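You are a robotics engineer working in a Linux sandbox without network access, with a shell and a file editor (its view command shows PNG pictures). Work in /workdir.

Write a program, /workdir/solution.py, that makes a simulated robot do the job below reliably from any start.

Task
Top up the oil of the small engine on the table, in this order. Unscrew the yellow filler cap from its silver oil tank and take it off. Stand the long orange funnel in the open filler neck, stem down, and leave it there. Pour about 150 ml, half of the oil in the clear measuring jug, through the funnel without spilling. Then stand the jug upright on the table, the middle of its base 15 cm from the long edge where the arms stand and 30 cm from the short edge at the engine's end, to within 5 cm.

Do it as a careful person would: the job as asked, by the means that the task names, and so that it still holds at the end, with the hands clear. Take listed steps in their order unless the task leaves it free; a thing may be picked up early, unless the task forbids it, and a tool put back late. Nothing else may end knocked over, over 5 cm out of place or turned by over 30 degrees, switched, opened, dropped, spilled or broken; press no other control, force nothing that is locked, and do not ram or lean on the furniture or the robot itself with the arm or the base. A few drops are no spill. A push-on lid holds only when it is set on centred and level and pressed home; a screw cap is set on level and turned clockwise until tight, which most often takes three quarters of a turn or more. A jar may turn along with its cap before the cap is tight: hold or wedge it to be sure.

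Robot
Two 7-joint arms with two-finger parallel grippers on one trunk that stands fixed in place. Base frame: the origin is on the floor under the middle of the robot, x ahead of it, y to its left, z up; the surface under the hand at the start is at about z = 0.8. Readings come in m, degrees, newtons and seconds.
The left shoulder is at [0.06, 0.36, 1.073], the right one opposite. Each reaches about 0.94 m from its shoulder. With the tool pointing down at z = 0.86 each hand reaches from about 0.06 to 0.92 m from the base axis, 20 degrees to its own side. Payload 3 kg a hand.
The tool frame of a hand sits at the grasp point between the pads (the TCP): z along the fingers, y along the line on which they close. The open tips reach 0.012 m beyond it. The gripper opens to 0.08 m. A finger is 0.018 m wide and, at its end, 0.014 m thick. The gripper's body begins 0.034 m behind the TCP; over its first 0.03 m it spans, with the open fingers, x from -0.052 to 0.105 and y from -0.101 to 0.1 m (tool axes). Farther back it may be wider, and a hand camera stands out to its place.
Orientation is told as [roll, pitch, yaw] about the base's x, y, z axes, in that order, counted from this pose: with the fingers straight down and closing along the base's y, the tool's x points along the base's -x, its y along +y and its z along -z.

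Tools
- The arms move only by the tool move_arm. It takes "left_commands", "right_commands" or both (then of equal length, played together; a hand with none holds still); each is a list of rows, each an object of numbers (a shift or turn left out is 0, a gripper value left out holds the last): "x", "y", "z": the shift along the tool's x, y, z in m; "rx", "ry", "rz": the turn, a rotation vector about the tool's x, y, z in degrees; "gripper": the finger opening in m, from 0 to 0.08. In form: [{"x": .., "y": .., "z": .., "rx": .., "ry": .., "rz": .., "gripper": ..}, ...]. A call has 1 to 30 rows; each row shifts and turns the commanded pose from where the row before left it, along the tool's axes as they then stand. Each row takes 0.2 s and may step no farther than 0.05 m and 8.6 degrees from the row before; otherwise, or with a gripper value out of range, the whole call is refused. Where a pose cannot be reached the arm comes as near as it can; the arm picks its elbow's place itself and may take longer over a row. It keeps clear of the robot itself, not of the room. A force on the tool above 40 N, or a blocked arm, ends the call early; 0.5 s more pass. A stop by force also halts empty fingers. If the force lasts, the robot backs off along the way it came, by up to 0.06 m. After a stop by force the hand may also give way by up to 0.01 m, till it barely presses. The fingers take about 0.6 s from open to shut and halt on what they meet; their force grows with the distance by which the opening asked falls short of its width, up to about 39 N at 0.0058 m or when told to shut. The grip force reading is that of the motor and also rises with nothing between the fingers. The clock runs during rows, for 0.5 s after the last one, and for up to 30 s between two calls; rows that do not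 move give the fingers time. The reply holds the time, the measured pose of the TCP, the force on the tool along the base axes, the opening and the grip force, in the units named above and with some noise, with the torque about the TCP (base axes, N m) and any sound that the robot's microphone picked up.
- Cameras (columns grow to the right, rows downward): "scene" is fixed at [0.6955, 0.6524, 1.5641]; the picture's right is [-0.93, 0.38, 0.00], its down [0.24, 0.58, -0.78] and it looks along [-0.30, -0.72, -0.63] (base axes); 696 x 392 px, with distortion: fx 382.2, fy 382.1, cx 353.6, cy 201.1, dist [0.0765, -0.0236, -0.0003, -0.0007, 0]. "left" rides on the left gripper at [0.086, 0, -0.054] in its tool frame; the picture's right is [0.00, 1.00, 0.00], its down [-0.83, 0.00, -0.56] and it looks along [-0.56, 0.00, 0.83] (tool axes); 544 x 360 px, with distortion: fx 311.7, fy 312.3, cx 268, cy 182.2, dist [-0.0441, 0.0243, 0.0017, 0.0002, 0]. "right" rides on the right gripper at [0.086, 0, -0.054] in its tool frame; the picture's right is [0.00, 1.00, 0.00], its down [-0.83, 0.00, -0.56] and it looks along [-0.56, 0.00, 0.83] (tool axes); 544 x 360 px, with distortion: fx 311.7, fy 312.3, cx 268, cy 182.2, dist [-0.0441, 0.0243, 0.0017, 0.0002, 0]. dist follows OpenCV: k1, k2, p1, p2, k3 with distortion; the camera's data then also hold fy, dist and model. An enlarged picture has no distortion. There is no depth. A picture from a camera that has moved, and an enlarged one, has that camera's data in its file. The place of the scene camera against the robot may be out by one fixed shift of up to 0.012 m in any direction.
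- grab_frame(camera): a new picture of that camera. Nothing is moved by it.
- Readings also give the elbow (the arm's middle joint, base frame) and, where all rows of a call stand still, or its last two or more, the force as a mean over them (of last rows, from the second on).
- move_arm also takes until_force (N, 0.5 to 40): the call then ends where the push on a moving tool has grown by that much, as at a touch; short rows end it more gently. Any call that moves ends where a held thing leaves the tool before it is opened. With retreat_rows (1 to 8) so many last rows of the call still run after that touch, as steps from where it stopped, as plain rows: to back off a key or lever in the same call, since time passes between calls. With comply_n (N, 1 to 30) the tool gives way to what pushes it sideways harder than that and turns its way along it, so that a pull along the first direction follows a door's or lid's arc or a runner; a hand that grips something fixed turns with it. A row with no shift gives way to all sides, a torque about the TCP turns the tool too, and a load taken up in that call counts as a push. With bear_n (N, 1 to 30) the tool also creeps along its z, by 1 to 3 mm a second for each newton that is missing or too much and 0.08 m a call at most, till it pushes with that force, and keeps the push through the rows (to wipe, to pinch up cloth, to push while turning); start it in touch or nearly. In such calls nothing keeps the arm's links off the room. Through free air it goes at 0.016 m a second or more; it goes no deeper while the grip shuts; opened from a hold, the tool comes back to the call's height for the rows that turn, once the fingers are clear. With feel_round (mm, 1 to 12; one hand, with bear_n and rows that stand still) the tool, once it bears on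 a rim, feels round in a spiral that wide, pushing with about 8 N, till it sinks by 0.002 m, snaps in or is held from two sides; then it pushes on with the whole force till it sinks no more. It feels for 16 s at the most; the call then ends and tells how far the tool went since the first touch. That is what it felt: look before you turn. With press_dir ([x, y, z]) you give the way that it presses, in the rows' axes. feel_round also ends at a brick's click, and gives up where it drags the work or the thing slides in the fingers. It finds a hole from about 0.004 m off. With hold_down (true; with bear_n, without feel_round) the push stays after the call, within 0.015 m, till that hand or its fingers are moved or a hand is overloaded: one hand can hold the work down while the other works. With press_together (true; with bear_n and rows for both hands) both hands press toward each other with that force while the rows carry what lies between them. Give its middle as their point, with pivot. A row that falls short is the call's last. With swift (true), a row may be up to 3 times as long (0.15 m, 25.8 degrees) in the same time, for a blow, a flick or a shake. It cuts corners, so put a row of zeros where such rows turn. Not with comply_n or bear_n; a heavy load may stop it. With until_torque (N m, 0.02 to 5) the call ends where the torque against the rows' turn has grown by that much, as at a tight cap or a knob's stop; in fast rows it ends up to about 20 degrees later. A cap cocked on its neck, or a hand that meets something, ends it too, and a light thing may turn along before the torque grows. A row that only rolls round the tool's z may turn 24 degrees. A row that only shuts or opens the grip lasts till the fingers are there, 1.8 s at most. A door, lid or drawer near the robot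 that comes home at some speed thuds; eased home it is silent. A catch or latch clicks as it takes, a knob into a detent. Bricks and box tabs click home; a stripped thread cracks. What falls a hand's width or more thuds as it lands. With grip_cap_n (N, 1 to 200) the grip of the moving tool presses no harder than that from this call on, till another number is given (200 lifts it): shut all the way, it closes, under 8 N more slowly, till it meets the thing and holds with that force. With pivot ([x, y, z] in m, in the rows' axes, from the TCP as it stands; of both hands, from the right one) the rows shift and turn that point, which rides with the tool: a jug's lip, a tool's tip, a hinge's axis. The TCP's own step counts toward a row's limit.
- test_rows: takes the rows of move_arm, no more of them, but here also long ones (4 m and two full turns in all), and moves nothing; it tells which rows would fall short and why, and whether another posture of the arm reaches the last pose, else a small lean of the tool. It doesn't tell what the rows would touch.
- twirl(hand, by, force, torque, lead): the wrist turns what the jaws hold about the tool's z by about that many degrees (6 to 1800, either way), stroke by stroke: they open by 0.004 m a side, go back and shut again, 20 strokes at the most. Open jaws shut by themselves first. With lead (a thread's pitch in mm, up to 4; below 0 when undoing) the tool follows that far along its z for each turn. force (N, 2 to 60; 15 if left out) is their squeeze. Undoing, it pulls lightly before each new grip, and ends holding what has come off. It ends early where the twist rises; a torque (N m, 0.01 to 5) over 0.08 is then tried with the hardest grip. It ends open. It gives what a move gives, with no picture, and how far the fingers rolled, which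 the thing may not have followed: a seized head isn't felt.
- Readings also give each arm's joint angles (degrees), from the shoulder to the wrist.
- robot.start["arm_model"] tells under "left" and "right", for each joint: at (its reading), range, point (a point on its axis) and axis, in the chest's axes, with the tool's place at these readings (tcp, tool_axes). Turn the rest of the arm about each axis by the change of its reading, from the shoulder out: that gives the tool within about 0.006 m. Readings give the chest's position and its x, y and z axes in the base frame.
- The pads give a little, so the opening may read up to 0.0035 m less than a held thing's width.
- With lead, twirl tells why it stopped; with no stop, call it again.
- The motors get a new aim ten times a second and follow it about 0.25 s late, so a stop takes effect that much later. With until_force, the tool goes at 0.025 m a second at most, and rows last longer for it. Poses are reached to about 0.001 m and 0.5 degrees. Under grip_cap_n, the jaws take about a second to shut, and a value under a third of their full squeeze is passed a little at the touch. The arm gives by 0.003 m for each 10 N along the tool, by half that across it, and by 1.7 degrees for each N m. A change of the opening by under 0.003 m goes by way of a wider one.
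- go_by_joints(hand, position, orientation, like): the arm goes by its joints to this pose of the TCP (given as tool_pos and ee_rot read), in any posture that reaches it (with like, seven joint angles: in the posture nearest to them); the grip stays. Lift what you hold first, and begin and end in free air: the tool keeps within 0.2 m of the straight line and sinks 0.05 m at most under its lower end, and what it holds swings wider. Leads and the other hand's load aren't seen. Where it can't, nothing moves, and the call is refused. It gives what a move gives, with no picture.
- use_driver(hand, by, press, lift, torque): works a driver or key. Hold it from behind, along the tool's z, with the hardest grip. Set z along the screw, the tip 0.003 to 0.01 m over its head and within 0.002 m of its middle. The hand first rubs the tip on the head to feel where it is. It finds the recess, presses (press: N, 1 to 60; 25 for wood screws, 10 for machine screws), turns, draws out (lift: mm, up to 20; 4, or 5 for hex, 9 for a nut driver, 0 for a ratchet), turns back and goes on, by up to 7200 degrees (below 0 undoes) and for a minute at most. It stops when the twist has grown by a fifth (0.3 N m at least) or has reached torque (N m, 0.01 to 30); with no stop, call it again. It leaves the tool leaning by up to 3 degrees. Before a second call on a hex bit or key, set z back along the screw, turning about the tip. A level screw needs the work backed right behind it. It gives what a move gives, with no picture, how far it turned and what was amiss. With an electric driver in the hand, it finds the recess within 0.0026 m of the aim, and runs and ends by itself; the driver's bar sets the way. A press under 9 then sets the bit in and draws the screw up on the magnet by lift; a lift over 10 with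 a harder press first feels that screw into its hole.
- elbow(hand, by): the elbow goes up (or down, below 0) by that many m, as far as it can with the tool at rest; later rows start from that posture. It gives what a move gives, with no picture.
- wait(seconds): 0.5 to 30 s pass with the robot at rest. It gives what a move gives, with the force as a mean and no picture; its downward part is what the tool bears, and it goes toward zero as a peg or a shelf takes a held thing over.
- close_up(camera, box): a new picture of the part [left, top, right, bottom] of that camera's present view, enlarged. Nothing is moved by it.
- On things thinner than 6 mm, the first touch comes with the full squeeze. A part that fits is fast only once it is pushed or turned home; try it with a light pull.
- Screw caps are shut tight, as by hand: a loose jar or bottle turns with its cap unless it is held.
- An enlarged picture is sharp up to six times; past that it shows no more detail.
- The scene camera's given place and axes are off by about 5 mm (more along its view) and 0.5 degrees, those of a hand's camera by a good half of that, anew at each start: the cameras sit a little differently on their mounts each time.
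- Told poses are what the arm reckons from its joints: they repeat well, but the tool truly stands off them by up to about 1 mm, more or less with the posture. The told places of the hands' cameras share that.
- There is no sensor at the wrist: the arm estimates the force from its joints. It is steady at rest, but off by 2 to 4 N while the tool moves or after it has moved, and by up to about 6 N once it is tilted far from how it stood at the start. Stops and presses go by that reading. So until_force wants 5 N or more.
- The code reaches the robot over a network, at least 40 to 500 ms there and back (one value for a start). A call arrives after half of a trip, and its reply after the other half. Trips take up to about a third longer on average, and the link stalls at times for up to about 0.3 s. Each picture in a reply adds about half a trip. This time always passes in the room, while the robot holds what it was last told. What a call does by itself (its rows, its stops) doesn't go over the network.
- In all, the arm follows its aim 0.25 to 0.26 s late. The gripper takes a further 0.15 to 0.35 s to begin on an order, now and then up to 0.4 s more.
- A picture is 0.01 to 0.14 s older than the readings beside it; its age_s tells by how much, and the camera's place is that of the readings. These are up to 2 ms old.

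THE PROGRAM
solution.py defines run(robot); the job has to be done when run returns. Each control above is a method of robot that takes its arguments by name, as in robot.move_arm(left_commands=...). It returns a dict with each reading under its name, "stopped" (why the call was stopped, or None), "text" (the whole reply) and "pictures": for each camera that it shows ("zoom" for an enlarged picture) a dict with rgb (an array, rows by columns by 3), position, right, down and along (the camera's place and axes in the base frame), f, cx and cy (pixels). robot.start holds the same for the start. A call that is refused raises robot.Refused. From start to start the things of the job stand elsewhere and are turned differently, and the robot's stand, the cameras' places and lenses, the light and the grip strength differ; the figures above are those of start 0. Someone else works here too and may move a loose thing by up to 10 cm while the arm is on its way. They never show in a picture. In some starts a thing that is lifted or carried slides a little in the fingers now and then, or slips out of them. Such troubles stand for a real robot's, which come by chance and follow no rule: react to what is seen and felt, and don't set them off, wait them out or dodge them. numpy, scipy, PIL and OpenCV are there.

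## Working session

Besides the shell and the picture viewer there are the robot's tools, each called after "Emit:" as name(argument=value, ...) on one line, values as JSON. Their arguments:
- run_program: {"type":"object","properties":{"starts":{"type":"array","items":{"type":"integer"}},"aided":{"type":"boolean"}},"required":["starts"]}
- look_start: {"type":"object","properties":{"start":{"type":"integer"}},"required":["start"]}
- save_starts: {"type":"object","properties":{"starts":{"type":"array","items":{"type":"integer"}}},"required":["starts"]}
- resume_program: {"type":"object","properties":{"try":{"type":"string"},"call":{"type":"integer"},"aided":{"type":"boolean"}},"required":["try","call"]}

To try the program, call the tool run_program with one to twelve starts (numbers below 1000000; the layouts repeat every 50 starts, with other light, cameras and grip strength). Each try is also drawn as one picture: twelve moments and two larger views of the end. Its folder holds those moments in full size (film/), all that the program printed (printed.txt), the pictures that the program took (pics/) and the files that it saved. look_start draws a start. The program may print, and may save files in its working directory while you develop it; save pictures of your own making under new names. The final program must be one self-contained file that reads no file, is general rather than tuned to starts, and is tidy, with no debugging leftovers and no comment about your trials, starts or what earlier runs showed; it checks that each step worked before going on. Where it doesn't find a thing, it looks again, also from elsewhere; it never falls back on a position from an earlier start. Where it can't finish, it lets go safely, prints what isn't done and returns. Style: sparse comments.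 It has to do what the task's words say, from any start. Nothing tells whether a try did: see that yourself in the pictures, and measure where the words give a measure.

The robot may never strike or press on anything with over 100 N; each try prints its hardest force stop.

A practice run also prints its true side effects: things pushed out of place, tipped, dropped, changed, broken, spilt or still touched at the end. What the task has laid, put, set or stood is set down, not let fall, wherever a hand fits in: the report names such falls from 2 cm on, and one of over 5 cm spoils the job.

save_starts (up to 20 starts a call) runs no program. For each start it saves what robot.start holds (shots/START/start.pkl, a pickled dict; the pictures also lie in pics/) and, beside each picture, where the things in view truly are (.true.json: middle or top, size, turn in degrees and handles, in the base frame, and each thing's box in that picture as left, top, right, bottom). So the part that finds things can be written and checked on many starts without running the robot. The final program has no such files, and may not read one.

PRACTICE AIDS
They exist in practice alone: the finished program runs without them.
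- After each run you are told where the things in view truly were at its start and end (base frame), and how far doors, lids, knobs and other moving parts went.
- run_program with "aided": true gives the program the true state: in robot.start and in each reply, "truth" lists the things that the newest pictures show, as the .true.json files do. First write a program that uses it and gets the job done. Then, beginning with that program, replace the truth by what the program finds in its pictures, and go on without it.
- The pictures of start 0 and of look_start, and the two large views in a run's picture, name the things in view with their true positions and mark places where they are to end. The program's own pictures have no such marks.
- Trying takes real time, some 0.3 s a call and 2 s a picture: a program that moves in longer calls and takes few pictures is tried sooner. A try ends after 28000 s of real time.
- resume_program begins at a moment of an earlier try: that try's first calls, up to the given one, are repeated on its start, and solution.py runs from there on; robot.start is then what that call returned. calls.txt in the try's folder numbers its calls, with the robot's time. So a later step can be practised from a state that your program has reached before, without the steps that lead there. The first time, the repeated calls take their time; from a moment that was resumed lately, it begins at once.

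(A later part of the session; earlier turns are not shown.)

```bash
cd /workdir && cat src/e_job.py
```

```text
# ---------------------------------------------------------------- the job

NECK_TOP = TABLE + 0.227
FUNNEL_SEAT = TABLE + 0.152
SIGHT_GLASS = np.array([-0.063, 0.0355, -0.12])
ML_PER_M = 10400
WANTED = 150
ONSET = 59.85
EASY, HARD = 4.0, 5.0


class Job:
    def __init__(self, robot):
        state = dict(robot.start)
        self.room = Room(state['pictures']['scene']['position'])
        self.left, self.right = (Arm(robot, state, self.room, name) for name in ('left', 'right'))
        self.left.other, self.right.other = self.right, self.left
        self.cap, self.funnel, self.jug = Cap(self.room), Funnel(self.room), Jug(self.room)
        self.neck = self.goal = self.goal_floor = None
        self.posts, self.cap_stands = [], False
        self.poured, self.level_before = 0.0, None

    # Looking about.

    def overviews(self):
        for x, y in ((0, 0), (-0.07, -0.17), (0.04, 0.17)):
            for ahead, target in ((0.38, 0.38), (0.52, 0.75)):
                for arm in (self.right, self.left):
                    eye = np.array([ahead + x, 0.25 * arm.side + y, TABLE + 0.62])
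                    sight = [eye], np.array([target + x, eye[1], TABLE]), [X + UP]
                    if arm.look_from(*sight) or arm.other.park() and arm.look_from(*sight):
                        yield arm.view()

    def search(self, find, name):
        for view in self.overviews():
            found = find(view)
            if found is not None:
                return found
        raise Failed(f'the {name} is not to be seen')

    def camera_over(self, target, height):
        """Brings a hand's camera over the target; gives the arm, or None."""
        for arm in (self.right, self.left):
            out = unit(at_height(target - arm.shoulder, 0))
            eyes = [target + height * UP - back * out for back in (0.04, 0.14, 0.24)]
            if arm.other.park() and arm.look_from(eyes, target, [out + UP]):
                return arm
        return None

    def look_down(self, target, height=0.5):
        arm = self.camera_over(target, height)
        if not arm:
            raise Failed('no camera gets over the place')
        return arm

    def look_at(self, thing):
        """Finds the thing on the table anew, and the floor round it."""
        for height in (0.5, 0.42, 0.56):
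            if thing.pose is None:
                thing.is_at(self.search(thing.find, thing.name))
            view = self.look_down(at_height(apply(thing.pose, thing.balls[:, :3]).mean(0), TABLE), height).view()
            thing.is_at(thing.find(view))
            jug = None if thing is self.jug else self.jug.find(view)
            if jug is not None:
                self.jug.is_at(jug)
            if thing.pose is not None:
                thing.floor = Floor(view, thing)
                return
        raise Failed(f'the {thing.name} is not to be seen')

    def survey(self):
        self.room.put('engine', pose(), [0.55, -2, 0], [2, 2, TABLE + 0.4])
        corner, caps = None, []
        for count, view in enumerate(self.overviews(), 1):
            corner = find_corner(view) if corner is None else corner
            for thing in (self.jug, self.funnel):
                if thing.pose is None:
                    thing.is_at(thing.find(view))
            caps += find_caps(view, CAP_SEAT)
            while count >= 4 and caps and self.neck is None:
                self.neck = self.seated_cap(caps.pop(0))
            if corner is not None and self.neck is not None:
                break
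        else:
            missing = 'filler cap' if self.neck is None else "table's corner"
            raise Failed(f'the {missing} is not to be seen')
        self.goal = apply(corner, [0.15, 0.3, 0])
        base = pose(at_height(self.neck, TABLE))
        self.room.put('engine', base, [0.07, -0.25, 0], [0.3, 0.12, 0.39])
        self.room.put('tank', base, [-0.1, -0.28, 0], [0.07, 0.06, 0.2])
        self.room.put('neck', base, [0, 0, 0], [0, 0, 0.21], 0.02)
        self.right.park()
        self.posts = [self.take_post(sides) for sides in ((145, 135, 155), (95, 105))]
        self.left.park()

    def seated_cap(self, guess):
        """The middle of the cap's underside if it sits on the neck near guess, by an enlarged picture."""
        view = self.look_down(guess, 0.36).zoom(guess, 0.12)
        T, share = CAP.fit([view], pose(guess), (0.02, 0.02, 1e-4), (0.05, 0.05))
        return T[:3, 3] if share > 0.75 and apart(T[:3, 3], guess) < 0.025 else None

    def take_post(self, sides):
        """A pose from which the left camera watches the neck, and where the neck seems to be from there."""
        eyes = [self.neck + reach * az(side) + 0.09 * UP for side in sides for reach in (0.36, 0.3)]
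        if self.left.look_from(eyes, self.neck, [UP, -UP]):
            T, share = CAP.fit([self.left.zoom(self.neck, 0.1)], pose(self.neck), (0.008, 0.008, 0.008), (0.05, 0.05))
            if share > 0.7:
                return self.left.aim, T[:3, 3]
        raise Failed('the filler neck cannot be watched')

    def watch(self, post, target, span):
        T, seeming = post
        if gap(self.left.aim, T)[0] > 1e-4 and not self.left.go([T]):
            return None
        view = self.left.zoom(target, span)
        view.eye += self.neck - seeming
        return view

    # Picking up and setting down.

    def places(self, thing, floor, wish, reach, headings):
        """Resting poses near the wish, those nearest and with most room first."""
        steps = np.linspace(-reach, reach, 9)
        found = []
        for dx, dy, heading in itertools.product(steps, steps, headings):
            T = thing.resting(wish + [dx, dy, 0], heading)
            centres = apply(T, thing.balls[:, :3])
            margin = np.minimum(floor.margin(centres), self.room.distance(centres, ('table', 'clutter', thing.name)))
            if math.hypot(dx, dy) <= reach:
                found.append((math.hypot(dx, dy) + 10 * max(0, 0.02 - (margin - thing.balls[:, 3]).min()), T))
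        found.sort(key=lambda f: f[0])
        return [T for cost, T in found if cost < found[0][0] + 0.2]

    @staticmethod
    def plan(arm, thing, T, ways, grasps=None):
        """The easiest grasp of the thing resting at T, with one of the ways on from it: effort, grasp, tool's way."""
        grasps = grasps or thing.grasps
        crowding = [thing.floor.crowding(T @ grasp) for grasp in grasps]
        plans = []
        for grasp in (grasp for grasp, c in zip(grasps, crowding) if c < min(crowding) + 0.03):
            for (cost, lean), onward in itertools.product(thing.leanings(grasp), ways):
                if all(cost < plan[0] for plan in plans):
                    lift = [moved(T @ lean, height * UP) for height in (0.015, 0.1)]
                    way = [backed(T @ grasp, thing.stand_off)] + [P @ grasp for P in (T, *lift, *onward)]
                    plans.append((cost + arm.effort(way, (*ON_TABLE, thing.name)), grasp, way))
        return min(plans, key=lambda plan: plan[0])

    def take(self, arm, thing, grasp, way):
        """Looks once more from near by, grips the thing and lifts it; tells whether it holds it."""
        arm.open(thing.opening)
        if not (arm.go(way, (*ON_TABLE, thing.name)) and self.still_there(arm, thing)):
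            return False
        above, T, *lift = (thing.pose @ grasp @ inv(way[1]) @ P for P in way[:4])
        if not (arm.line(above, backed(T, 0.07), step=0.02) and arm.line(T, until_force=8)
                and arm.shut_on(thing, inv(grasp)) and thing.gripped(arm)):
            arm.open(thing.opening)
            arm.line(backed(arm.aim, thing.stand_off), step=0.02)
            return False
        self.room.drop(thing.name)
        if not arm.line(*lift, step=0.015):
            arm.line(moved(T, 0.1 * UP), step=0.015)
        if not thing.follow():
            self.put_back(arm)
        return arm.thing is not None

    @staticmethod
    def still_there(arm, thing):
        expected = thing.pose
        for farther in (0, 0.06):
            if farther:
                arm.line(backed(arm.aim, farther))
            thing.is_at(thing.find(arm.view()))
            if thing.pose is not None and (np.array(gap(expected, thing.pose)) < (0.03, 15)).all():
                return True
        return False

    def set_down(self, arm, places, floor):
        """Sets what the hand holds on one of the places; the earlier ones are preferred."""
        thing = arm.thing

        def way(place):
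            T = arm.carrying(place)
            height = max(min(0.1, 0.04 + apart(arm.aim[:3, 3], T[:3, 3])), arm.aim[2, 3] - T[2, 3])
            return [moved(T, height * UP), moved(T, 0.04 * UP), T]

        thing.follow()
        costs = []
        for i, T in enumerate(places):
            if i / 20 < min(costs, default=math.inf) + 0.5:
                costs.append(min(50, arm.strain_on(way(T), ON_TABLE)) + 10 * floor.crowding(arm.carrying(T)) + i / 20)
        for tries, i in enumerate(np.argsort(costs)[:4]):
            if tries:
                arm.shift(0.1 * UP, step=0.02)
            if arm.line(*way(places[i])[:2], step=0.025, angle=6):
                thing.follow()
                T = arm.carrying(places[i])
                arm.line(moved(T, 0.022 * UP), step=0.01, angle=3)
                arm.line(moved(T, -0.022 * UP), step=0.0015, until_force=7)
                if arm.pose()[2, 3] < T[2, 3] + 0.008:
                    break
        else:
            arm.shift((TABLE - 0.02 - (arm.aim @ arm.held)[2, 3]) * UP, step=0.003, until_force=7)
        thing.is_at(arm.pose() @ arm.held)
        arm.open(thing.opening)
        arm.line(backed(arm.aim, thing.stand_off), step=0.02)

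    def put_back(self, arm):
        thing = arm.thing
        arm.other.park()
        if thing is not self.jug:
            self.swing_over(arm, thing.pose)
        self.set_down(arm, [thing.pose], thing.floor)

    @staticmethod
    def swing_over(arm, place):
        T = arm.carrying(place)
        return arm.go([moved(T, 0.2 * UP), T], ON_TABLE)

    def recover(self):
        """After a drop: the hand opens and rises, and the thing counts as lost."""
        for arm in (self.left, self.right):
            if arm.thing:
                print(f'The {arm.thing.name} slipped out of the hand.')
                arm.thing.is_at(None)
                arm.open(0.08)
                clear = backed(arm.aim, 0.08)
                arm.line(clear, moved(clear, max(0, TABLE + 0.3 - clear[2, 3]) * UP), step=0.02)

    def fetch(self, thing, ways):
        """Lifts the thing with the right hand. One that rests awkwardly is first moved."""
        for tries in range(8):
            self.look_at(thing)
            self.left.park()
            effort, grasp, way = self.plan(self.right, thing, thing.pose, ways)
            if effort > (EASY if tries == 0 else HARD):
                places = self.places(thing, thing.floor, *thing.handier(self.right.shoulder))
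                if self.move_aside(thing, places, ways, effort):
                    continue
            self.left.park()
            if effort < math.inf and self.take(self.right, thing, grasp, way):
                return
            if effort == math.inf and thing is self.funnel:
                self.clear_jug_away()
        raise Failed(f'the {thing.name} cannot be picked up')

    def move_aside(self, thing, places, ways, limit):
        """Has either hand move the thing to one of the places where the right one can use it, if that takes less
        effort than limit. Tells whether it tried."""
        self.right.park()
        good = (T for T in places[:40] if self.plan(self.right, thing, T, ways[:2])[0] < EASY - 1)
        good, best = list(itertools.islice(good, 8)), None
        for extra, grasps in ((0, thing.grasps), (2.5, thing.spare_grasps)):
            for i, (T, arm) in enumerate(itertools.product(good, (self.right, self.left))):
                if grasps and extra + i / 10 < limit:
                    effort, grasp, way = self.plan(arm, thing, thing.pose, [[moved(T, 0.1 * UP), T]], grasps)
                    effort += extra + i / 10 + 10 * thing.floor.crowding(way[-1])
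                    if effort < limit:
                        limit, best = effort, (arm, grasp, way, T)
        if best is None:
            return False
        arm, grasp, way, T = best
        if self.take(arm, thing, grasp, way):
            self.set_down(arm, [T], thing.floor)
        return True

    def clear_jug_away(self):
        """Moves the jug off from the lying funnel's tip, if it stands close to it."""
        jug, tip = self.jug, self.funnel.pose[:3, 3]
        self.look_at(jug)
        if apart(jug.pose[:3, 3], tip) < 0.2:
            wish = jug.pose[:3, 3] + 0.14 * unit(at_height(self.goal - tip, 0))
            self.move_aside(jug, self.places(jug, jug.floor, wish, 0.06, (90, 45, 135, 0)), [[]], math.inf)

    # The cap.

    def cap_places(self):
        wish = at_height(self.neck, TABLE) + [-0.14, 0.16, 0]
        floor = Floor(self.look_down(wish).view())
        places = self.places(self.cap, floor, wish, 0.16, (0, 45, -45, 90, -90))
        return [T for T in places if apart(T[:3, 3], self.goal) > 0.17], floor

    def take_cap_off(self):
        places, floor = self.cap_places()
        for _ in range(4):
            try:
                if self.unscrew():
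                    self.right.shift([-0.08, 0.11, 0])
                    self.set_down(self.right, places, floor)
            except Dropped:
                self.recover()
            if self.seated_cap(self.neck) is None:
                self.cap_stands = self.cap.pose is not None or self.right_cap()
                return
        raise Failed('the cap does not come off')

    def mind_cap(self):
        if not (self.cap_stands or self.right_cap()):
            raise Failed('the fallen cap cannot be seen or reached')

    def see_cap(self, likely):
        """Seeks the loose cap, first near the likely place, and sees how it lies; tells whether it is found."""
        cap = self.cap
        cap.is_at(None)
        for overview in itertools.chain([self.look_down(likely).view()], self.overviews()):
            for spot in sorted(yellow_spots(overview), key=lambda p: apart(p, likely)):
                arm = self.camera_over(spot, 0.42)
                if arm:
                    cap.pose, view = pose(spot), arm.zoom(spot, 0.13)
                    cap.is_at(cap.find(view))
                if cap.pose is not None:
                    cap.on_edge = cap.pose[2, 2] < 0.5
                    cap.inverted = not cap.on_edge and lettering(view, cap.pose[:3, 3]) < 0.05
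                    cap.floor = Floor(arm.view(), cap)
                    return True
        return False

    def right_cap(self):
        """Tells whether the fallen cap has come to stand the right way up, out of the jug's way."""
        cap = self.cap
        for _ in range(8):
            if not self.see_cap(at_height(self.neck + [-0.1, 0.16, 0] if cap.pose is None else cap.pose[:3, 3], TABLE)):
                break
            if not (cap.on_edge or cap.inverted) and apart(cap.pose[:3, 3], self.goal) > 0.14:
                return True
            if not (self.tip_cap() if cap.on_edge else self.move_cap()):
                break
        return False

    def tip_cap(self):
        """Nudges the cap off its edge with the shut fingers; tells whether it tried."""
        middle = at_height(apply(self.cap.pose, [0, 0, CAP_HIGH / 2]), TABLE)
        heading, near = azimuth(self.cap.pose[:3, 2]), (*ON_TABLE, 'cap')
        self.left.park()
        self.right.park()
        ways = [[pose(middle + along * az(heading + back) + up * UP, turn(UP, heading + yaw) @ TOOL_DOWN)
                 for along, up in ((-0.036, 0.15), (-0.036, 0.042), (0.008, 0.042), (0, 0.15))]
                for back in (0, 180) for yaw in (0, 180)]
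        effort, arm, way = min(((arm.effort(way, near) + 50 * self.cap.floor.crowding(way[1]), arm, way)
                                for arm in (self.right, self.left) for way in ways), key=lambda plan: plan[0])
        if effort == math.inf or not arm.go(way, near):
            return False
        arm.open(0.0)
        arm.line(*way[1:3], until_force=8)
        arm.line(way[3])
        arm.open(0.08)
        return True

    def move_cap(self):
        """Stands the flat cap on a free place, turned over if it is upside down; tells whether it tried."""
        cap = self.cap
        places, floor = self.cap_places()
        self.left.park()
        self.right.park()
        for grasps in (cap.grasps, cap.spare_grasps):
            effort, grasp, way, arm = min(((*self.plan(arm, cap, cap.pose, [[]], grasps), arm)
                                           for arm in (self.right, self.left)), key=lambda plan: plan[0])
            if effort < math.inf:
                break
        try:
            if effort < math.inf and self.take(arm, cap, grasp, way):
                arm = self.hand_over(arm) if cap.inverted and grasps is cap.grasps else arm
                any(self.swing_over(arm, T) for T in places[:15])
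                self.set_down(arm, places, floor)
        except Dropped:
            self.recover()
        return effort < math.inf

    def hand_over(self, giver):
        """Turns the cap over: the other hand takes it from its far side. Gives the arm that then holds it."""
        taker = giver.other
        meetings = [pose([0.45, 0, TABLE + 0.36], axes(-giver.side * Y, turn(Y, roll) @ UP))
                    for roll in range(0, 360, 45)]
        if giver.go([min(meetings, key=lambda T: giver.effort([T]))]):
            taker.open(Cap.opening)
            holds = [giver.aim @ pose([0, 0, 0.014], turn(UP, roll) @ turn(X, 180)) for roll in (90, -90)]
            way = min(([backed(T, 0.2), backed(T, 0.12)] for T in holds), key=taker.effort)
            if taker.go(way):
                if (taker.line(backed(way[1], -0.08), step=0.02) and taker.line(backed(way[1], -0.12), until_force=8)
                        and taker.shut_on(self.cap, inv(Cap.grasps[0]))):
                    giver, taker = taker, giver
                taker.open(Cap.opening)
                taker.line(backed(taker.aim, 0.15), step=0.02)
                taker.park()
        return giver

    def unscrew(self):
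        """Tells whether the hand has lifted the cap off."""
        arm, risen = self.right, 0.0

        def hold(yaw, rise=0.0):
            return pose(self.neck + (0.0155 + risen + rise) * UP, turn(UP, yaw) @ turn(Y, -15) @ TOOL_DOWN)

        arm.open(Cap.opening)
        if not arm.go([backed(hold(0), Cap.stand_off), hold(-30), hold(30)], AT_ENGINE):
            return False
        T, share = CAP.fit([arm.view()], pose(self.neck), (0.01, 0.01, 1e-4), (0.05, 0.05))
        if share > 0.7:
            self.neck = at_height(T[:3, 3], CAP_SEAT)
        if arm.line(backed(hold(-30), 0.04), step=0.02) and arm.line(hold(-30), until_force=8):
            for _ in range(16):
                if not arm.shut_on(self.cap, inv(hold(0)) @ pose(self.neck + risen * UP)):
                    break
                across = arm.aim[:3, 1]
                self.neck = self.neck + across * (across @ (arm.pose() - arm.aim)[:3, 3])
                arm.line(hold(30))
                level = arm.pose()[2, 3]
                arm.line(hold(30, 0.004))
                if arm.pose()[2, 3] > level + 0.002 and arm.line(hold(30, 0.04), step=0.01, until_force=12):
                    return True
                arm.line(hold(30))
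                arm.open(Cap.opening)
                risen = min(0.004, risen + 0.0007)
                arm.line(hold(-30))
        arm.open(Cap.opening)
        arm.line(backed(arm.aim, Cap.stand_off))
        return False

    # The funnel.

    def stand_funnel(self):
        for _ in range(7):
            if self.funnel.pose is None and self.funnel_stands():
                self.left.park()
                return
            try:
                self.fetch(self.funnel, [[]])
                self.right.shift(0.1 * UP)
                if not self.insert():
                    self.put_back(self.right)
            except Dropped:
                self.recover()
        raise Failed('the funnel does not stand in the neck')

    def see_funnel(self, T, posts, slack, lean, anchor):
        """Its pose near T as the left camera sees it from the posts, or None."""
        posts = sorted(posts, key=lambda post: gap(self.left.aim, post[0])[0])
        views = [self.watch(post, apply(T, [0, 0, 0.115]), 0.3) for post in posts]
        if not all(views):
            return None
        T, share = FUNNEL.fit(views, T, (slack, slack, 0.02), (lean, lean), anchor, NECK_TOP + 0.005)
        return T if share > 0.55 else None

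    def seated_funnel(self, known=None):
        """Its pose if it stands in the neck, or None. Where its lean is known, one view will do."""
        depth = NECK_TOP - FUNNEL_SEAT
        if known is None:
            T = self.see_funnel(pose(at_height(self.neck, FUNNEL_SEAT)), self.posts, 0.002, 8, depth)
        else:
            T = self.see_funnel(known, self.posts[:1], 0.002, 1.5, depth)
        seated = T is not None and apart(apply(T, [0, 0, depth]), self.neck) < 0.008 and T[2, 3] < FUNNEL_SEAT + 0.012
        return T if seated else None

    def funnel_stands(self):
        self.funnel.is_at(self.seated_funnel(self.funnel.pose))
        return self.funnel.pose is not None

    def insert(self):
        """Tells whether it has let go of the funnel in the neck."""
        arm = self.right

        def upright(heading, z, aside=(0, 0, 0)):
            R = axes(az(heading), -UP)
            R = turn_onto(R @ arm.held[:3, 2], UP) @ R
            return pose(at_height(self.neck + aside, z) - R @ arm.held[:3, 3], R)

        def way(heading):
            return [upright(heading, NECK_TOP + 0.08, -0.1 * X), upright(heading, NECK_TOP + 0.04),
                    upright(heading, FUNNEL_SEAT)]

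        heading = min((55, 45, 65, 35), key=lambda h: arm.effort(way(h), AT_ENGINE) + abs(h - 55) / 20)
        if not arm.go(way(heading), AT_ENGINE):
            return False
        for _ in range(4):
            arm.line(upright(heading, NECK_TOP + 0.04), step=0.02)
            seen = self.see_funnel(arm.pose() @ arm.held, self.posts, 0.01, 8, 0.13)
            if seen is None:
                break
            arm.held = inv(arm.aim) @ seen
            arm.line(upright(heading, NECK_TOP + 0.015), step=0.015)
            if arm.line(upright(heading, FUNNEL_SEAT + 0.015), step=0.005, until_force=8):
                arm.line(upright(heading, FUNNEL_SEAT - 0.025), step=0.002, until_force=7)
            if self.seated_funnel() is not None:
                arm.open(0.07)
                self.funnel.is_at(None)
                clear = backed(arm.aim, 0.09)
                arm.line(clear, step=0.015)
                arm.line(moved(clear, [-0.08, 0, 0.13]))
                return True
        arm.line(*way(heading)[1::-1], step=0.02)
        return False

    # The jug.

    def pouring(self, heading, tilt, aside=(0, 0, 0)):
        """The jug's pose with its lip over the funnel; the less it tilts, the higher it has to be."""
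        z = FUNNEL_SEAT + FUNNEL.length + 0.034 + 0.0022 * max(0, 60 - tilt)
        return tilted_jug(at_height(self.neck, z) + 0.01 * az(heading) + aside, heading, tilt)

    def pouring_way(self, heading, rest):
        """From upright beside the engine to its rest over the funnel, and on to the steepest tilt."""
        return [tilted_jug(self.neck + [-0.33, 0.1, 0.14], heading, 0), self.pouring(heading, rest - 6, 0.15 * az(135)),
                self.pouring(heading, rest), self.pouring(heading, 76)]

    def pour_oil(self):
        arm, near = self.right, (*ON_TABLE, 'jug')
        styles = [(heading, rest) for rest in (48, 54) for heading in (45, 55, 35)]
        styles = [style for style in styles
                  if arm.effort([T @ Jug.grasps[0] for T in self.pouring_way(*style)], near) < HARD][:3]
        if not styles:
            raise Failed('the jug cannot be brought over the funnel')
        ways = [self.pouring_way(*style) for style in styles]
        for _ in range(4):
            if self.funnel.pose is None:
                self.stand_funnel()
            self.goal_floor = Floor(self.look_down(self.goal).view(), self.jug)
            try:
                self.fetch(self.jug, ways)
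                self.pour(*styles[np.argmin([arm.strain_on(map(arm.carrying, way), near) for way in ways])])
                if self.poured > WANTED - 15:
                    return
                self.put_back(arm)
            except Dropped:
                self.recover()
        raise Failed(f'only {self.poured:.0f} ml have been poured')

    def pour(self, heading, rest):
        """Takes the jug over the funnel, pours if all is well there, and brings it back upright."""
        arm, reached = self.right, []
        for T, step, angle in zip(self.pouring_way(heading, rest), (0.025, 0.015, 0.015), (5, 2.5, 2.5)):
            if not arm.line(arm.carrying(T), step=step, angle=angle):
                break
            reached.append(T)
            if not self.jug.follow():
                break
        else:
            self.dose(heading, rest)
        self.left.park()
        for T in reached[1::-1]:
            self.jug.follow()
            arm.line(arm.carrying(T), step=0.02, angle=4)

    def gauge(self):
        tube = self.neck + SIGHT_GLASS
        view = self.watch(self.posts[0], tube, 0.1)
        return view and read_gauge(view, tube)

    def dose(self, heading, rest):
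        """Pours in portions; the sight glass tells what each one gave."""
        arm, onset = self.right, ONSET

        def pulse(tilt):
            ramp = np.linspace(rest, tilt, 8)
            return np.r_[ramp[1:], np.full(14, tilt), ramp[-2::-1]]

        if not self.poured:
            self.level_before = self.gauge()
        for share in (0.65, 1, 1, 1):
            held = arm.held
            if self.poured > WANTED - 8 or not (self.funnel_stands() and self.jug.follow()):
                return
            onset = onset if arm.held is held else ONSET
            target = self.poured + share * (WANTED - self.poured)
            tilts = min(map(pulse, np.arange(55, 76, 0.1)), key=lambda p: abs(outflow(p, onset, self.poured) - target))
            lean = at_height(apply(self.funnel.pose, [0, 0, FUNNEL.length]) - self.neck, 0)
            arm.line(*(arm.carrying(self.pouring(heading, t, lean * min(1, (t - rest) / (60 - rest)))) for t in tilts))
            arm.call('wait', seconds=1.5)
            level = self.gauge()
            if level and self.level_before:
                gained = (level - self.level_before) * ML_PER_M
                onset = min(onset + np.arange(-6, 6, 0.1), key=lambda o: abs(outflow(tilts, o, self.poured) - gained))
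            self.poured = outflow(tilts, onset, self.poured)

    def stand_jug(self):
        places = self.places(self.jug, self.goal_floor, self.goal, 0.016, (45, 25, 65, 0, 90, -25, 115, -50))[:48]
        for _ in range(4):
            try:
                if not self.right.thing:
                    self.fetch(self.jug, [[moved(T, 0.1 * UP), T] for T in places[:8]])
                self.set_down(self.right, places, self.goal_floor)
            except Dropped:
                self.recover()
            self.look_at(self.jug)
            if apart(self.jug.pose[:3, 3], self.goal) < 0.034:
                return
        raise Failed('the jug does not stand on its place')

    def withdraw(self):
        for arm in (self.left, self.right):
            try:
                if arm.thing:
                    self.put_back(arm)
            except Dropped:
                self.recover()
            arm.park()


def run(robot):
    job = Job(robot)
    steps = [('finding the engine', job.survey), ('taking the cap off', job.take_cap_off),
             ('standing the funnel in the neck', job.stand_funnel), ('pouring the oil', job.pour_oil),
             ('standing the jug on its place', job.stand_jug), ('leaving the cap upright on the table', job.mind_cap)]
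    for i, (_, step) in enumerate(steps):
        try:
            step()
        except (Failed, robot.Refused) as why:
            print(f"Not done ({why}): {', '.join(name for name, _ in steps[i:])}.")
            break
    job.withdraw()
```

```bash
cd /workdir && cat src/a_geom.py src/b_arm.py
```

```text
"""Top up a small engine's oil: cap off, funnel in, pour 150 ml, stand the jug on its place."""
import itertools
import math
import warnings

import cv2
import numpy as np
from scipy.ndimage import map_coordinates
from scipy.spatial.transform import Rotation

X, Y, UP = np.eye(3)
TABLE = 0.8
TOOL_DOWN = np.diag([-1.0, 1.0, -1.0])


class Failed(Exception):
    """A step that cannot be finished."""


class Dropped(Exception):
    """What a hand held has left it."""


# ---------------------------------------------------------------- geometry

def unit(v):
    v = np.asarray(v, float)
    return v / np.linalg.norm(v, axis=-1, keepdims=True)


def az(deg):
    a = np.radians(deg)
    return np.stack([np.cos(a), np.sin(a), np.zeros_like(a)], -1)


def azimuth(v):
    return math.degrees(math.atan2(v[1], v[0]))


def wrap(deg):
    return (deg + 180) % 360 - 180


def at_height(p, z):
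    return np.array([p[0], p[1], z])


def apart(a, b):
    return math.hypot(a[0] - b[0], a[1] - b[1])


def pose(p=(0, 0, 0), R=np.eye(3)):
    T = np.eye(4)
    T[:3, :3], T[:3, 3] = R, p
    return T


def turn(axis, deg):
    return Rotation.from_rotvec(unit(axis) * math.radians(deg)).as_matrix()


def turn_onto(a, b):
    return Rotation.align_vectors([b], [a])[0].as_matrix()


def axes(z, x):
    z = unit(z)
    x = unit(x - z * (x @ z))
    return np.column_stack([x, np.cross(z, x), z])


def moved(T, by):
    return pose(T[:3, 3] + by, T[:3, :3])


def backed(T, distance):
    return moved(T, -distance * T[:3, 2])


def apply(T, points):
    return np.asarray(points) @ T[:3, :3].T + T[:3, 3]


def inv(T):
    return np.linalg.inv(T)


def gap(A, B):
    """Distance (m) and angle (degrees) between two poses."""
    angle = Rotation.from_matrix(A[:3, :3].T @ B[:3, :3]).magnitude()
    return np.linalg.norm(A[:3, 3] - B[:3, 3]), math.degrees(angle)


def between(way, step, angle):
    """The poses along a way, its first left out, no farther apart than step and angle."""
    out = []
    for A, B in zip(way, way[1:]):
        distance, degrees = gap(A, B)
        n = max(1, math.ceil(max(distance / step, degrees / angle) - 1e-6))
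        spin = Rotation.from_matrix(A[:3, :3].T @ B[:3, :3]).as_rotvec()
        for f in np.arange(1, n + 1) / n:
            out.append(pose(A[:3, 3] + f * (B[:3, 3] - A[:3, 3]),
                            A[:3, :3] @ Rotation.from_rotvec(f * spin).as_matrix()))
    return out


# ---------------------------------------------------------------- arms

# Balls (x, y, z, radius) round the hand, in the tool frame.
HAND_BALLS = np.array([
    [0, 0.04, -0.01, 0.02], [0, -0.04, -0.01, 0.02], [0, 0.068, -0.065, 0.042],
    [0, -0.068, -0.065, 0.042], [0, 0, -0.08, 0.055], [0.09, 0, -0.065, 0.032],
    [0, 0, -0.14, 0.06], [0, 0, -0.22, 0.065]])
LINK_RADII = np.array([0.072, 0.072, 0.066, 0.066, 0.072, 0.066, 0.05, 0.06, 0.06])
LINKS = len(LINK_RADII)
ON_TABLE = ('table', 'clutter')
AT_ENGINE = ('engine', 'tank', 'neck')


class Chain:
    """Kinematics of one arm, for many postures (radians) at once."""

    def __init__(self, model, chest):
        self.at = np.radians(model['at'])
        self.low, self.high = np.radians(model['range']).T + np.radians([[3], [-3]])
        self.low[3] = math.radians(31)  # keeps the elbow short of full stretch
        self.points = apply(chest, model['point'])
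        self.axes = unit(model['axis']) @ chest[:3, :3].T
        self.tool = chest @ pose(model['tcp'], Rotation.from_matrix(np.array(model['tool_axes']).T).as_matrix())
        self.cross = np.array([np.cross(np.eye(3), a) for a in self.axes])

    def forward(self, q):
        d = (q - self.at)[..., None, None]
        spins = np.eye(3) + np.sin(d) * self.cross + (1 - np.cos(d)) * (self.cross @ self.cross)
        R, t = np.tile(np.eye(3), (len(q), 1, 1)), np.zeros((len(q), 3))
        points, directions = np.empty((2, len(q), 7, 3))
        for i in range(7):
            points[:, i], directions[:, i] = R @ self.points[i] + t, R @ self.axes[i]
            R = R @ spins[:, i]
            t = points[:, i] - R @ self.points[i]
        return R @ self.tool[:3, 3] + t, R @ self.tool[:3, :3], points, directions

    def solve(self, T, q, steps):
        middle, half = (self.low + self.high) / 2, (self.high - self.low) / 2
        for i in range(steps + 1):
            q = np.clip(q, self.low, self.high)
            p, R, points, directions = self.forward(q)
            spin = Rotation.from_matrix(T[:3, :3] @ R.transpose(0, 2, 1)).as_rotvec()
            error = np.hstack([T[:3, 3] - p, 0.3 * spin])
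            size = np.linalg.norm(error, axis=1)
            if i == steps:
                return q, size < 1.5e-3
            Jt = np.concatenate([np.cross(directions, p[:, None] - points), 0.3 * directions], 2)
            J = Jt.transpose(0, 2, 1)
            back = Jt @ np.linalg.inv(J @ Jt + (2e-5 + 0.02 * size ** 2)[:, None, None] * np.eye(6))
            pull = -0.08 * (i < 0.6 * steps - 1) * ((q - middle) / half)[..., None] ** 7
            dq = (back @ (error[..., None] - J @ pull) + pull)[..., 0]
            q = q + dq / np.maximum(1, 2 * np.abs(dq).max(1, keepdims=True))

    def balls(self, q, hand):
        p, R, points, directions = self.forward(q)
        shoulder, elbow, wrist = points[:, 1], points[:, 3], points[:, 5]
        hinge, bulge = directions[:, 3], -np.sign(self.points[1, 1]) * directions[:, 5]  # the arms are mirror images
        links = [shoulder + f * (elbow - shoulder) + out * hinge
                 for f, out in ((0.33, 0), (0.66, 0), (1, 0.04), (1, -0.04))]
        links += [elbow + f * (wrist - elbow) + out * bulge
                  for f, out in ((0.25, 0), (0.5, 0.03), (0.75, 0.07), (1, 0), (1, 0.078))]
        centres = np.concatenate([np.stack(links, 1), hand[:, :3] @ R.transpose(0, 2, 1) + p[:, None]], 1)
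        return centres, np.r_[LINK_RADII, hand[:, 3]]


class Room:
    """What the arms keep clear of: named rounded boxes."""

    def __init__(self, scene_camera):
        self.boxes = {}
        self.put('camera', pose(scene_camera), [0, 0, 0], [0, 0, 0], 0.07)
        self.put('table', pose(), [-2, -2, 0], [2, 2, TABLE])
        self.put('post', pose(), [-0.06, 0, 0], [0, 0, 2], 0.035)
        self.put('clutter', pose(), [0.3, -2, 0], [2, 2, TABLE + 0.08])

    def put(self, name, frame, low, high, radius=0.0):
        low, high = np.array(low, float), np.array(high, float)
        self.boxes[name] = inv(frame @ pose((low + high) / 2)), (high - low) / 2, radius

    def drop(self, name):
        self.boxes.pop(name, None)

    def distance(self, points, without=()):
        out = np.full(points.shape[:-1], 1.0)
        for name, (to_box, half, radius) in self.boxes.items():
            if name not in without:
                d = np.abs(apply(to_box, points)) - half
                out = np.minimum(out, np.linalg.norm(np.maximum(d, 0), axis=-1) + np.minimum(d.max(-1), 0) - radius)
        return out


class Arm:
    def __init__(self, robot, state, room, name):
        self.robot, self.state, self.room, self.name = robot, state, room, name
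        self.side = 1 if name == 'left' else -1
        self.chain = Chain(state['arm_model'][name], pose(state['chest position'], np.array(state['chest axes']).T))
        self.shoulder = self.chain.points[1]
        self.aim = self.pose()
        self.mount = inv(self.aim) @ View(state['pictures'][name]).pose
        self.lens = View(state['pictures'][name])
        self.other = None
        self.thing, self.held, self.width = None, None, 0.0
        self.random = np.random.default_rng(0)

    def read(self, key):
        return np.array(self.state[f'{self.name}_{key}'])

    def pose(self):
        R = Rotation.from_euler('xyz', self.read('ee_rot'), degrees=True).as_matrix()
        return pose(self.read('tool_pos'), R @ TOOL_DOWN)

    def joints(self):
        return np.radians(self.read('joint angles'))

    def call(self, control, **arguments):
        reply = getattr(self.robot, control)(**arguments)
        self.state.update(reply)
        if self.thing and self.read('opening') < 0.4 * self.width:
            self.aim = self.pose()
            raise Dropped
        return not reply['stopped']

    def hand(self):
        """Balls round the hand and what it holds."""
        if not self.thing:
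            return HAND_BALLS
        return np.vstack([HAND_BALLS, np.c_[apply(self.held, self.thing.balls[:, :3]), self.thing.balls[:, 3]]])

    def carrying(self, T):
        """The tool's pose that puts what it holds at T."""
        return T @ inv(self.held)

    # Straight moves. Rows are steps from the commanded pose, which self.aim follows.

    def rows(self, poses):
        out = []
        for A, B in zip([self.aim] + poses, poses):
            step = inv(A) @ B
            values = np.r_[step[:3, 3], Rotation.from_matrix(step[:3, :3]).as_rotvec(degrees=True)]
            out.append(dict(zip(('x', 'y', 'z', 'rx', 'ry', 'rz'), map(float, values))))
        return out

    def line(self, *way, step=0.035, angle=7.0, **options):
        """Goes through the poses; tells whether it got to the last."""
        poses = between([self.aim, *way], step, angle)
        size = math.ceil(len(poses) / math.ceil(len(poses) / 30))
        for i in range(0, len(poses), size):
            part = poses[i:i + size]
            done = self.call('move_arm', **{f'{self.name}_commands': self.rows(part)}, **options)
            now = self.pose()
            distance, degrees = gap(now, part[-1])
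            if not done or distance > 0.008 or degrees > 4:
                fine = between([self.aim, *part], 0.0005, 0.5)
                nearest = min(fine, key=lambda T: np.abs(T - now)[:3].dot([0.1, 0.1, 0.1, 1]).sum())
                self.aim = nearest if not done and gap(now, nearest)[0] < 0.005 else now
                return False
            self.aim = part[-1]
        return True

    def shift(self, by, **options):
        return self.line(moved(self.aim, np.asarray(by)), **options)

    def open(self, opening):
        self.thing = None
        self.call('move_arm', **{f'{self.name}_commands': [{'gripper': opening}]})

    def shut_on(self, thing, held):
        """Tells whether the fingers stopped at the thing's width."""
        self.open(0.0)
        self.width, self.held = float(self.read('opening')), held
        if thing.widths[0] < self.width < thing.widths[1]:
            self.thing = thing
        return self.thing is not None

    # Free moves, by the joints.

    def clearance(self, q, hand, near=()):
        """Room left round each ball in the postures q; the hand may come near the named things."""
        centres, radii = self.chain.balls(q, hand)
        theirs, their_radii = self.other.chain.balls(self.other.joints()[None], self.other.hand())
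        to_arm = (np.linalg.norm(centres[:, :, None] - theirs[0], axis=-1) - their_radii).min(-1) - 0.01
        to_room = np.hstack([self.room.distance(centres[:, :LINKS]), self.room.distance(centres[:, LINKS:], near)])
        return np.minimum(to_arm, to_room) - radii

    def strain(self, q, way, near):
        """How hard it is to go on straight along the way from each of the postures q."""
        chain = self.chain
        elbow = chain.forward(q)[2][:, 3]
        room, margin = self.clearance(q, HAND_BALLS, near).min(1), np.minimum(q - chain.low, chain.high - q)
        through = np.ones(len(q), bool)
        for T in between(way, 0.04, 10):
            after, good = chain.solve(T, q, 4)
            through &= good & (np.abs(after - q).max(1) < 0.6)
            if not through.any():
                break
            q = after
            room = np.minimum(room, self.clearance(q, HAND_BALLS, near).min(1))
            margin = np.minimum(margin, np.minimum(q - chain.low, chain.high - q))
        cost = (12 * np.maximum(0, 0.3 - margin).sum(1) + 60 * np.maximum(0, 0.05 - room)
                + 15 * np.maximum(0, self.shoulder[2] + 0.17 - elbow[:, 2]))
        return np.where(through & (room > 0.008), cost, math.inf)

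    def strain_on(self, way, near):
        return self.strain(self.joints()[None], [self.aim, *way], near)[0]

    def postures(self, way, near=()):
        """Postures at the way's first pose that get through the rest of it: (cost, joints), best first."""
        chain, now = self.chain, self.joints()
        if max(np.linalg.norm(apply(T, [0, 0, -0.207]) - self.shoulder) for T in way) > 0.81:
            return []
        seeds = now + self.random.normal(size=(48, 7)) * np.linspace(0, 1.2, 48)[:, None]
        seeds[1::2, 6] = self.random.uniform(chain.low[6], chain.high[6], 24)
        q, good = chain.solve(way[0], seeds, 30)
        if not good.any():
            return []
        q = q[good]
        cost = self.strain(q, way, near) + 0.15 * np.abs(q - now).sum(1)
        return [(cost[i], q[i]) for i in np.argsort(cost) if cost[i] < math.inf]

    def effort(self, way, near=()):
        found = self.postures(way, near)
        return found[0][0] if found else math.inf

    def passable(self, a, b):
        room = self.clearance(np.linspace(a, b, 3 + int(np.abs(b - a).max() / 0.06)), self.hand())
        return (room > np.minimum(0.035, np.minimum(room[0], room[-1])) - 0.004).all()

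    def route(self, goal):
        now = self.joints()
        if self.passable(now, goal):
            return [goal]
        stops = (now + goal) / 2 + self.random.normal(size=(200, 7)) * self.random.uniform(0.1, 0.7, (200, 1))
        stops = np.clip(stops, self.chain.low, self.chain.high)
        stops = stops[self.clearance(stops, self.hand()).min(1) > 0.045]
        length = np.linalg.norm(stops - now, axis=1) + np.linalg.norm(stops - goal, axis=1)
        for stop in stops[np.argsort(length)[:60]]:
            if self.passable(now, stop) and self.passable(stop, goal):
                return [stop, goal]
        return None

    def swing(self, goal, T=None):
        """One joint move, halved until the tool stays near its straight line."""
        now = self.joints()
        p, R, _, _ = self.chain.forward(np.linspace(now, goal, 13))
        stray = np.linalg.norm(p - np.linspace(p[0], p[-1], 13), axis=1).max()
        if stray > 0.16 or p[:, 2].min() < min(p[0, 2], p[-1, 2]) - 0.035:
            return self.swing((now + goal) / 2) and self.swing(goal, T)
        T = pose(p[-1], R[-1]) if T is None else T
        with warnings.catch_warnings():
            warnings.simplefilter('ignore')
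            angles = Rotation.from_matrix(T[:3, :3] @ TOOL_DOWN).as_euler('xyz', degrees=True)
        try:
            done = self.call('go_by_joints', hand=self.name, position=T[:3, 3].tolist(),
                             orientation=angles.tolist(), like=np.degrees(goal).tolist())
        except self.robot.Refused:
            return False
        done = done and gap(self.pose(), T)[0] < 0.008
        self.aim = T if done else self.pose()
        return done

    def go(self, way, near=()):
        """Goes to the way's first pose, in a posture that suits the rest of it."""
        for _, q in self.postures(way, near)[:5]:
            stops = self.route(q)
            if stops and all(self.swing(s, way[0] if s is q else None) for s in stops):
                return True
        return False

    def park(self):
        spots = [pose([x, 0.55 * self.side, z], TOOL_DOWN) for x, z in ((0.3, 1.3), (0.36, 1.12))]
        return any(gap(self.aim, T)[0] < 0.01 for T in spots) or any(self.go([T]) for T in spots)

    # The hand's camera.

    def eye_pose(self, eye, target, down):
        along = unit(target - eye)
        return pose(eye, axes(along, np.cross(down, along))) @ inv(self.mount)

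    def look_from(self, eyes, target, downs):
        """Points the camera at the target from the place that comes easiest; earlier ones are preferred."""
        poses = [self.eye_pose(eye, target, down) for eye in eyes for down in downs]
        efforts = [self.effort([T]) + i / len(poses) for i, T in enumerate(poses)]
        return any(self.go([poses[i]]) for i in np.argsort(efforts)[:3] if efforts[i] < math.inf)

    def view(self):
        return View(self.robot.grab_frame(camera=self.name)['pictures'][self.name])

    def zoom(self, target, span):
        """An enlarged picture, about span metres high at the target."""
        local = apply(inv(self.pose() @ self.mount), target)
        u, v = self.lens.project(apply(self.lens.pose, local))
        h, w = self.lens.rgb.shape[:2]
        high = float(np.clip(span * self.lens.f[1] / local[2], h / 6, h - 2)) / 2
        wide = high * w / h
        u, v = np.clip(u, wide, w - wide), np.clip(v, high, h - high)
        box = [int(u - wide), int(v - high), int(u + wide), int(v + high)]
        return View(self.robot.close_up(camera=self.name, box=box)['pictures']['zoom'])
```

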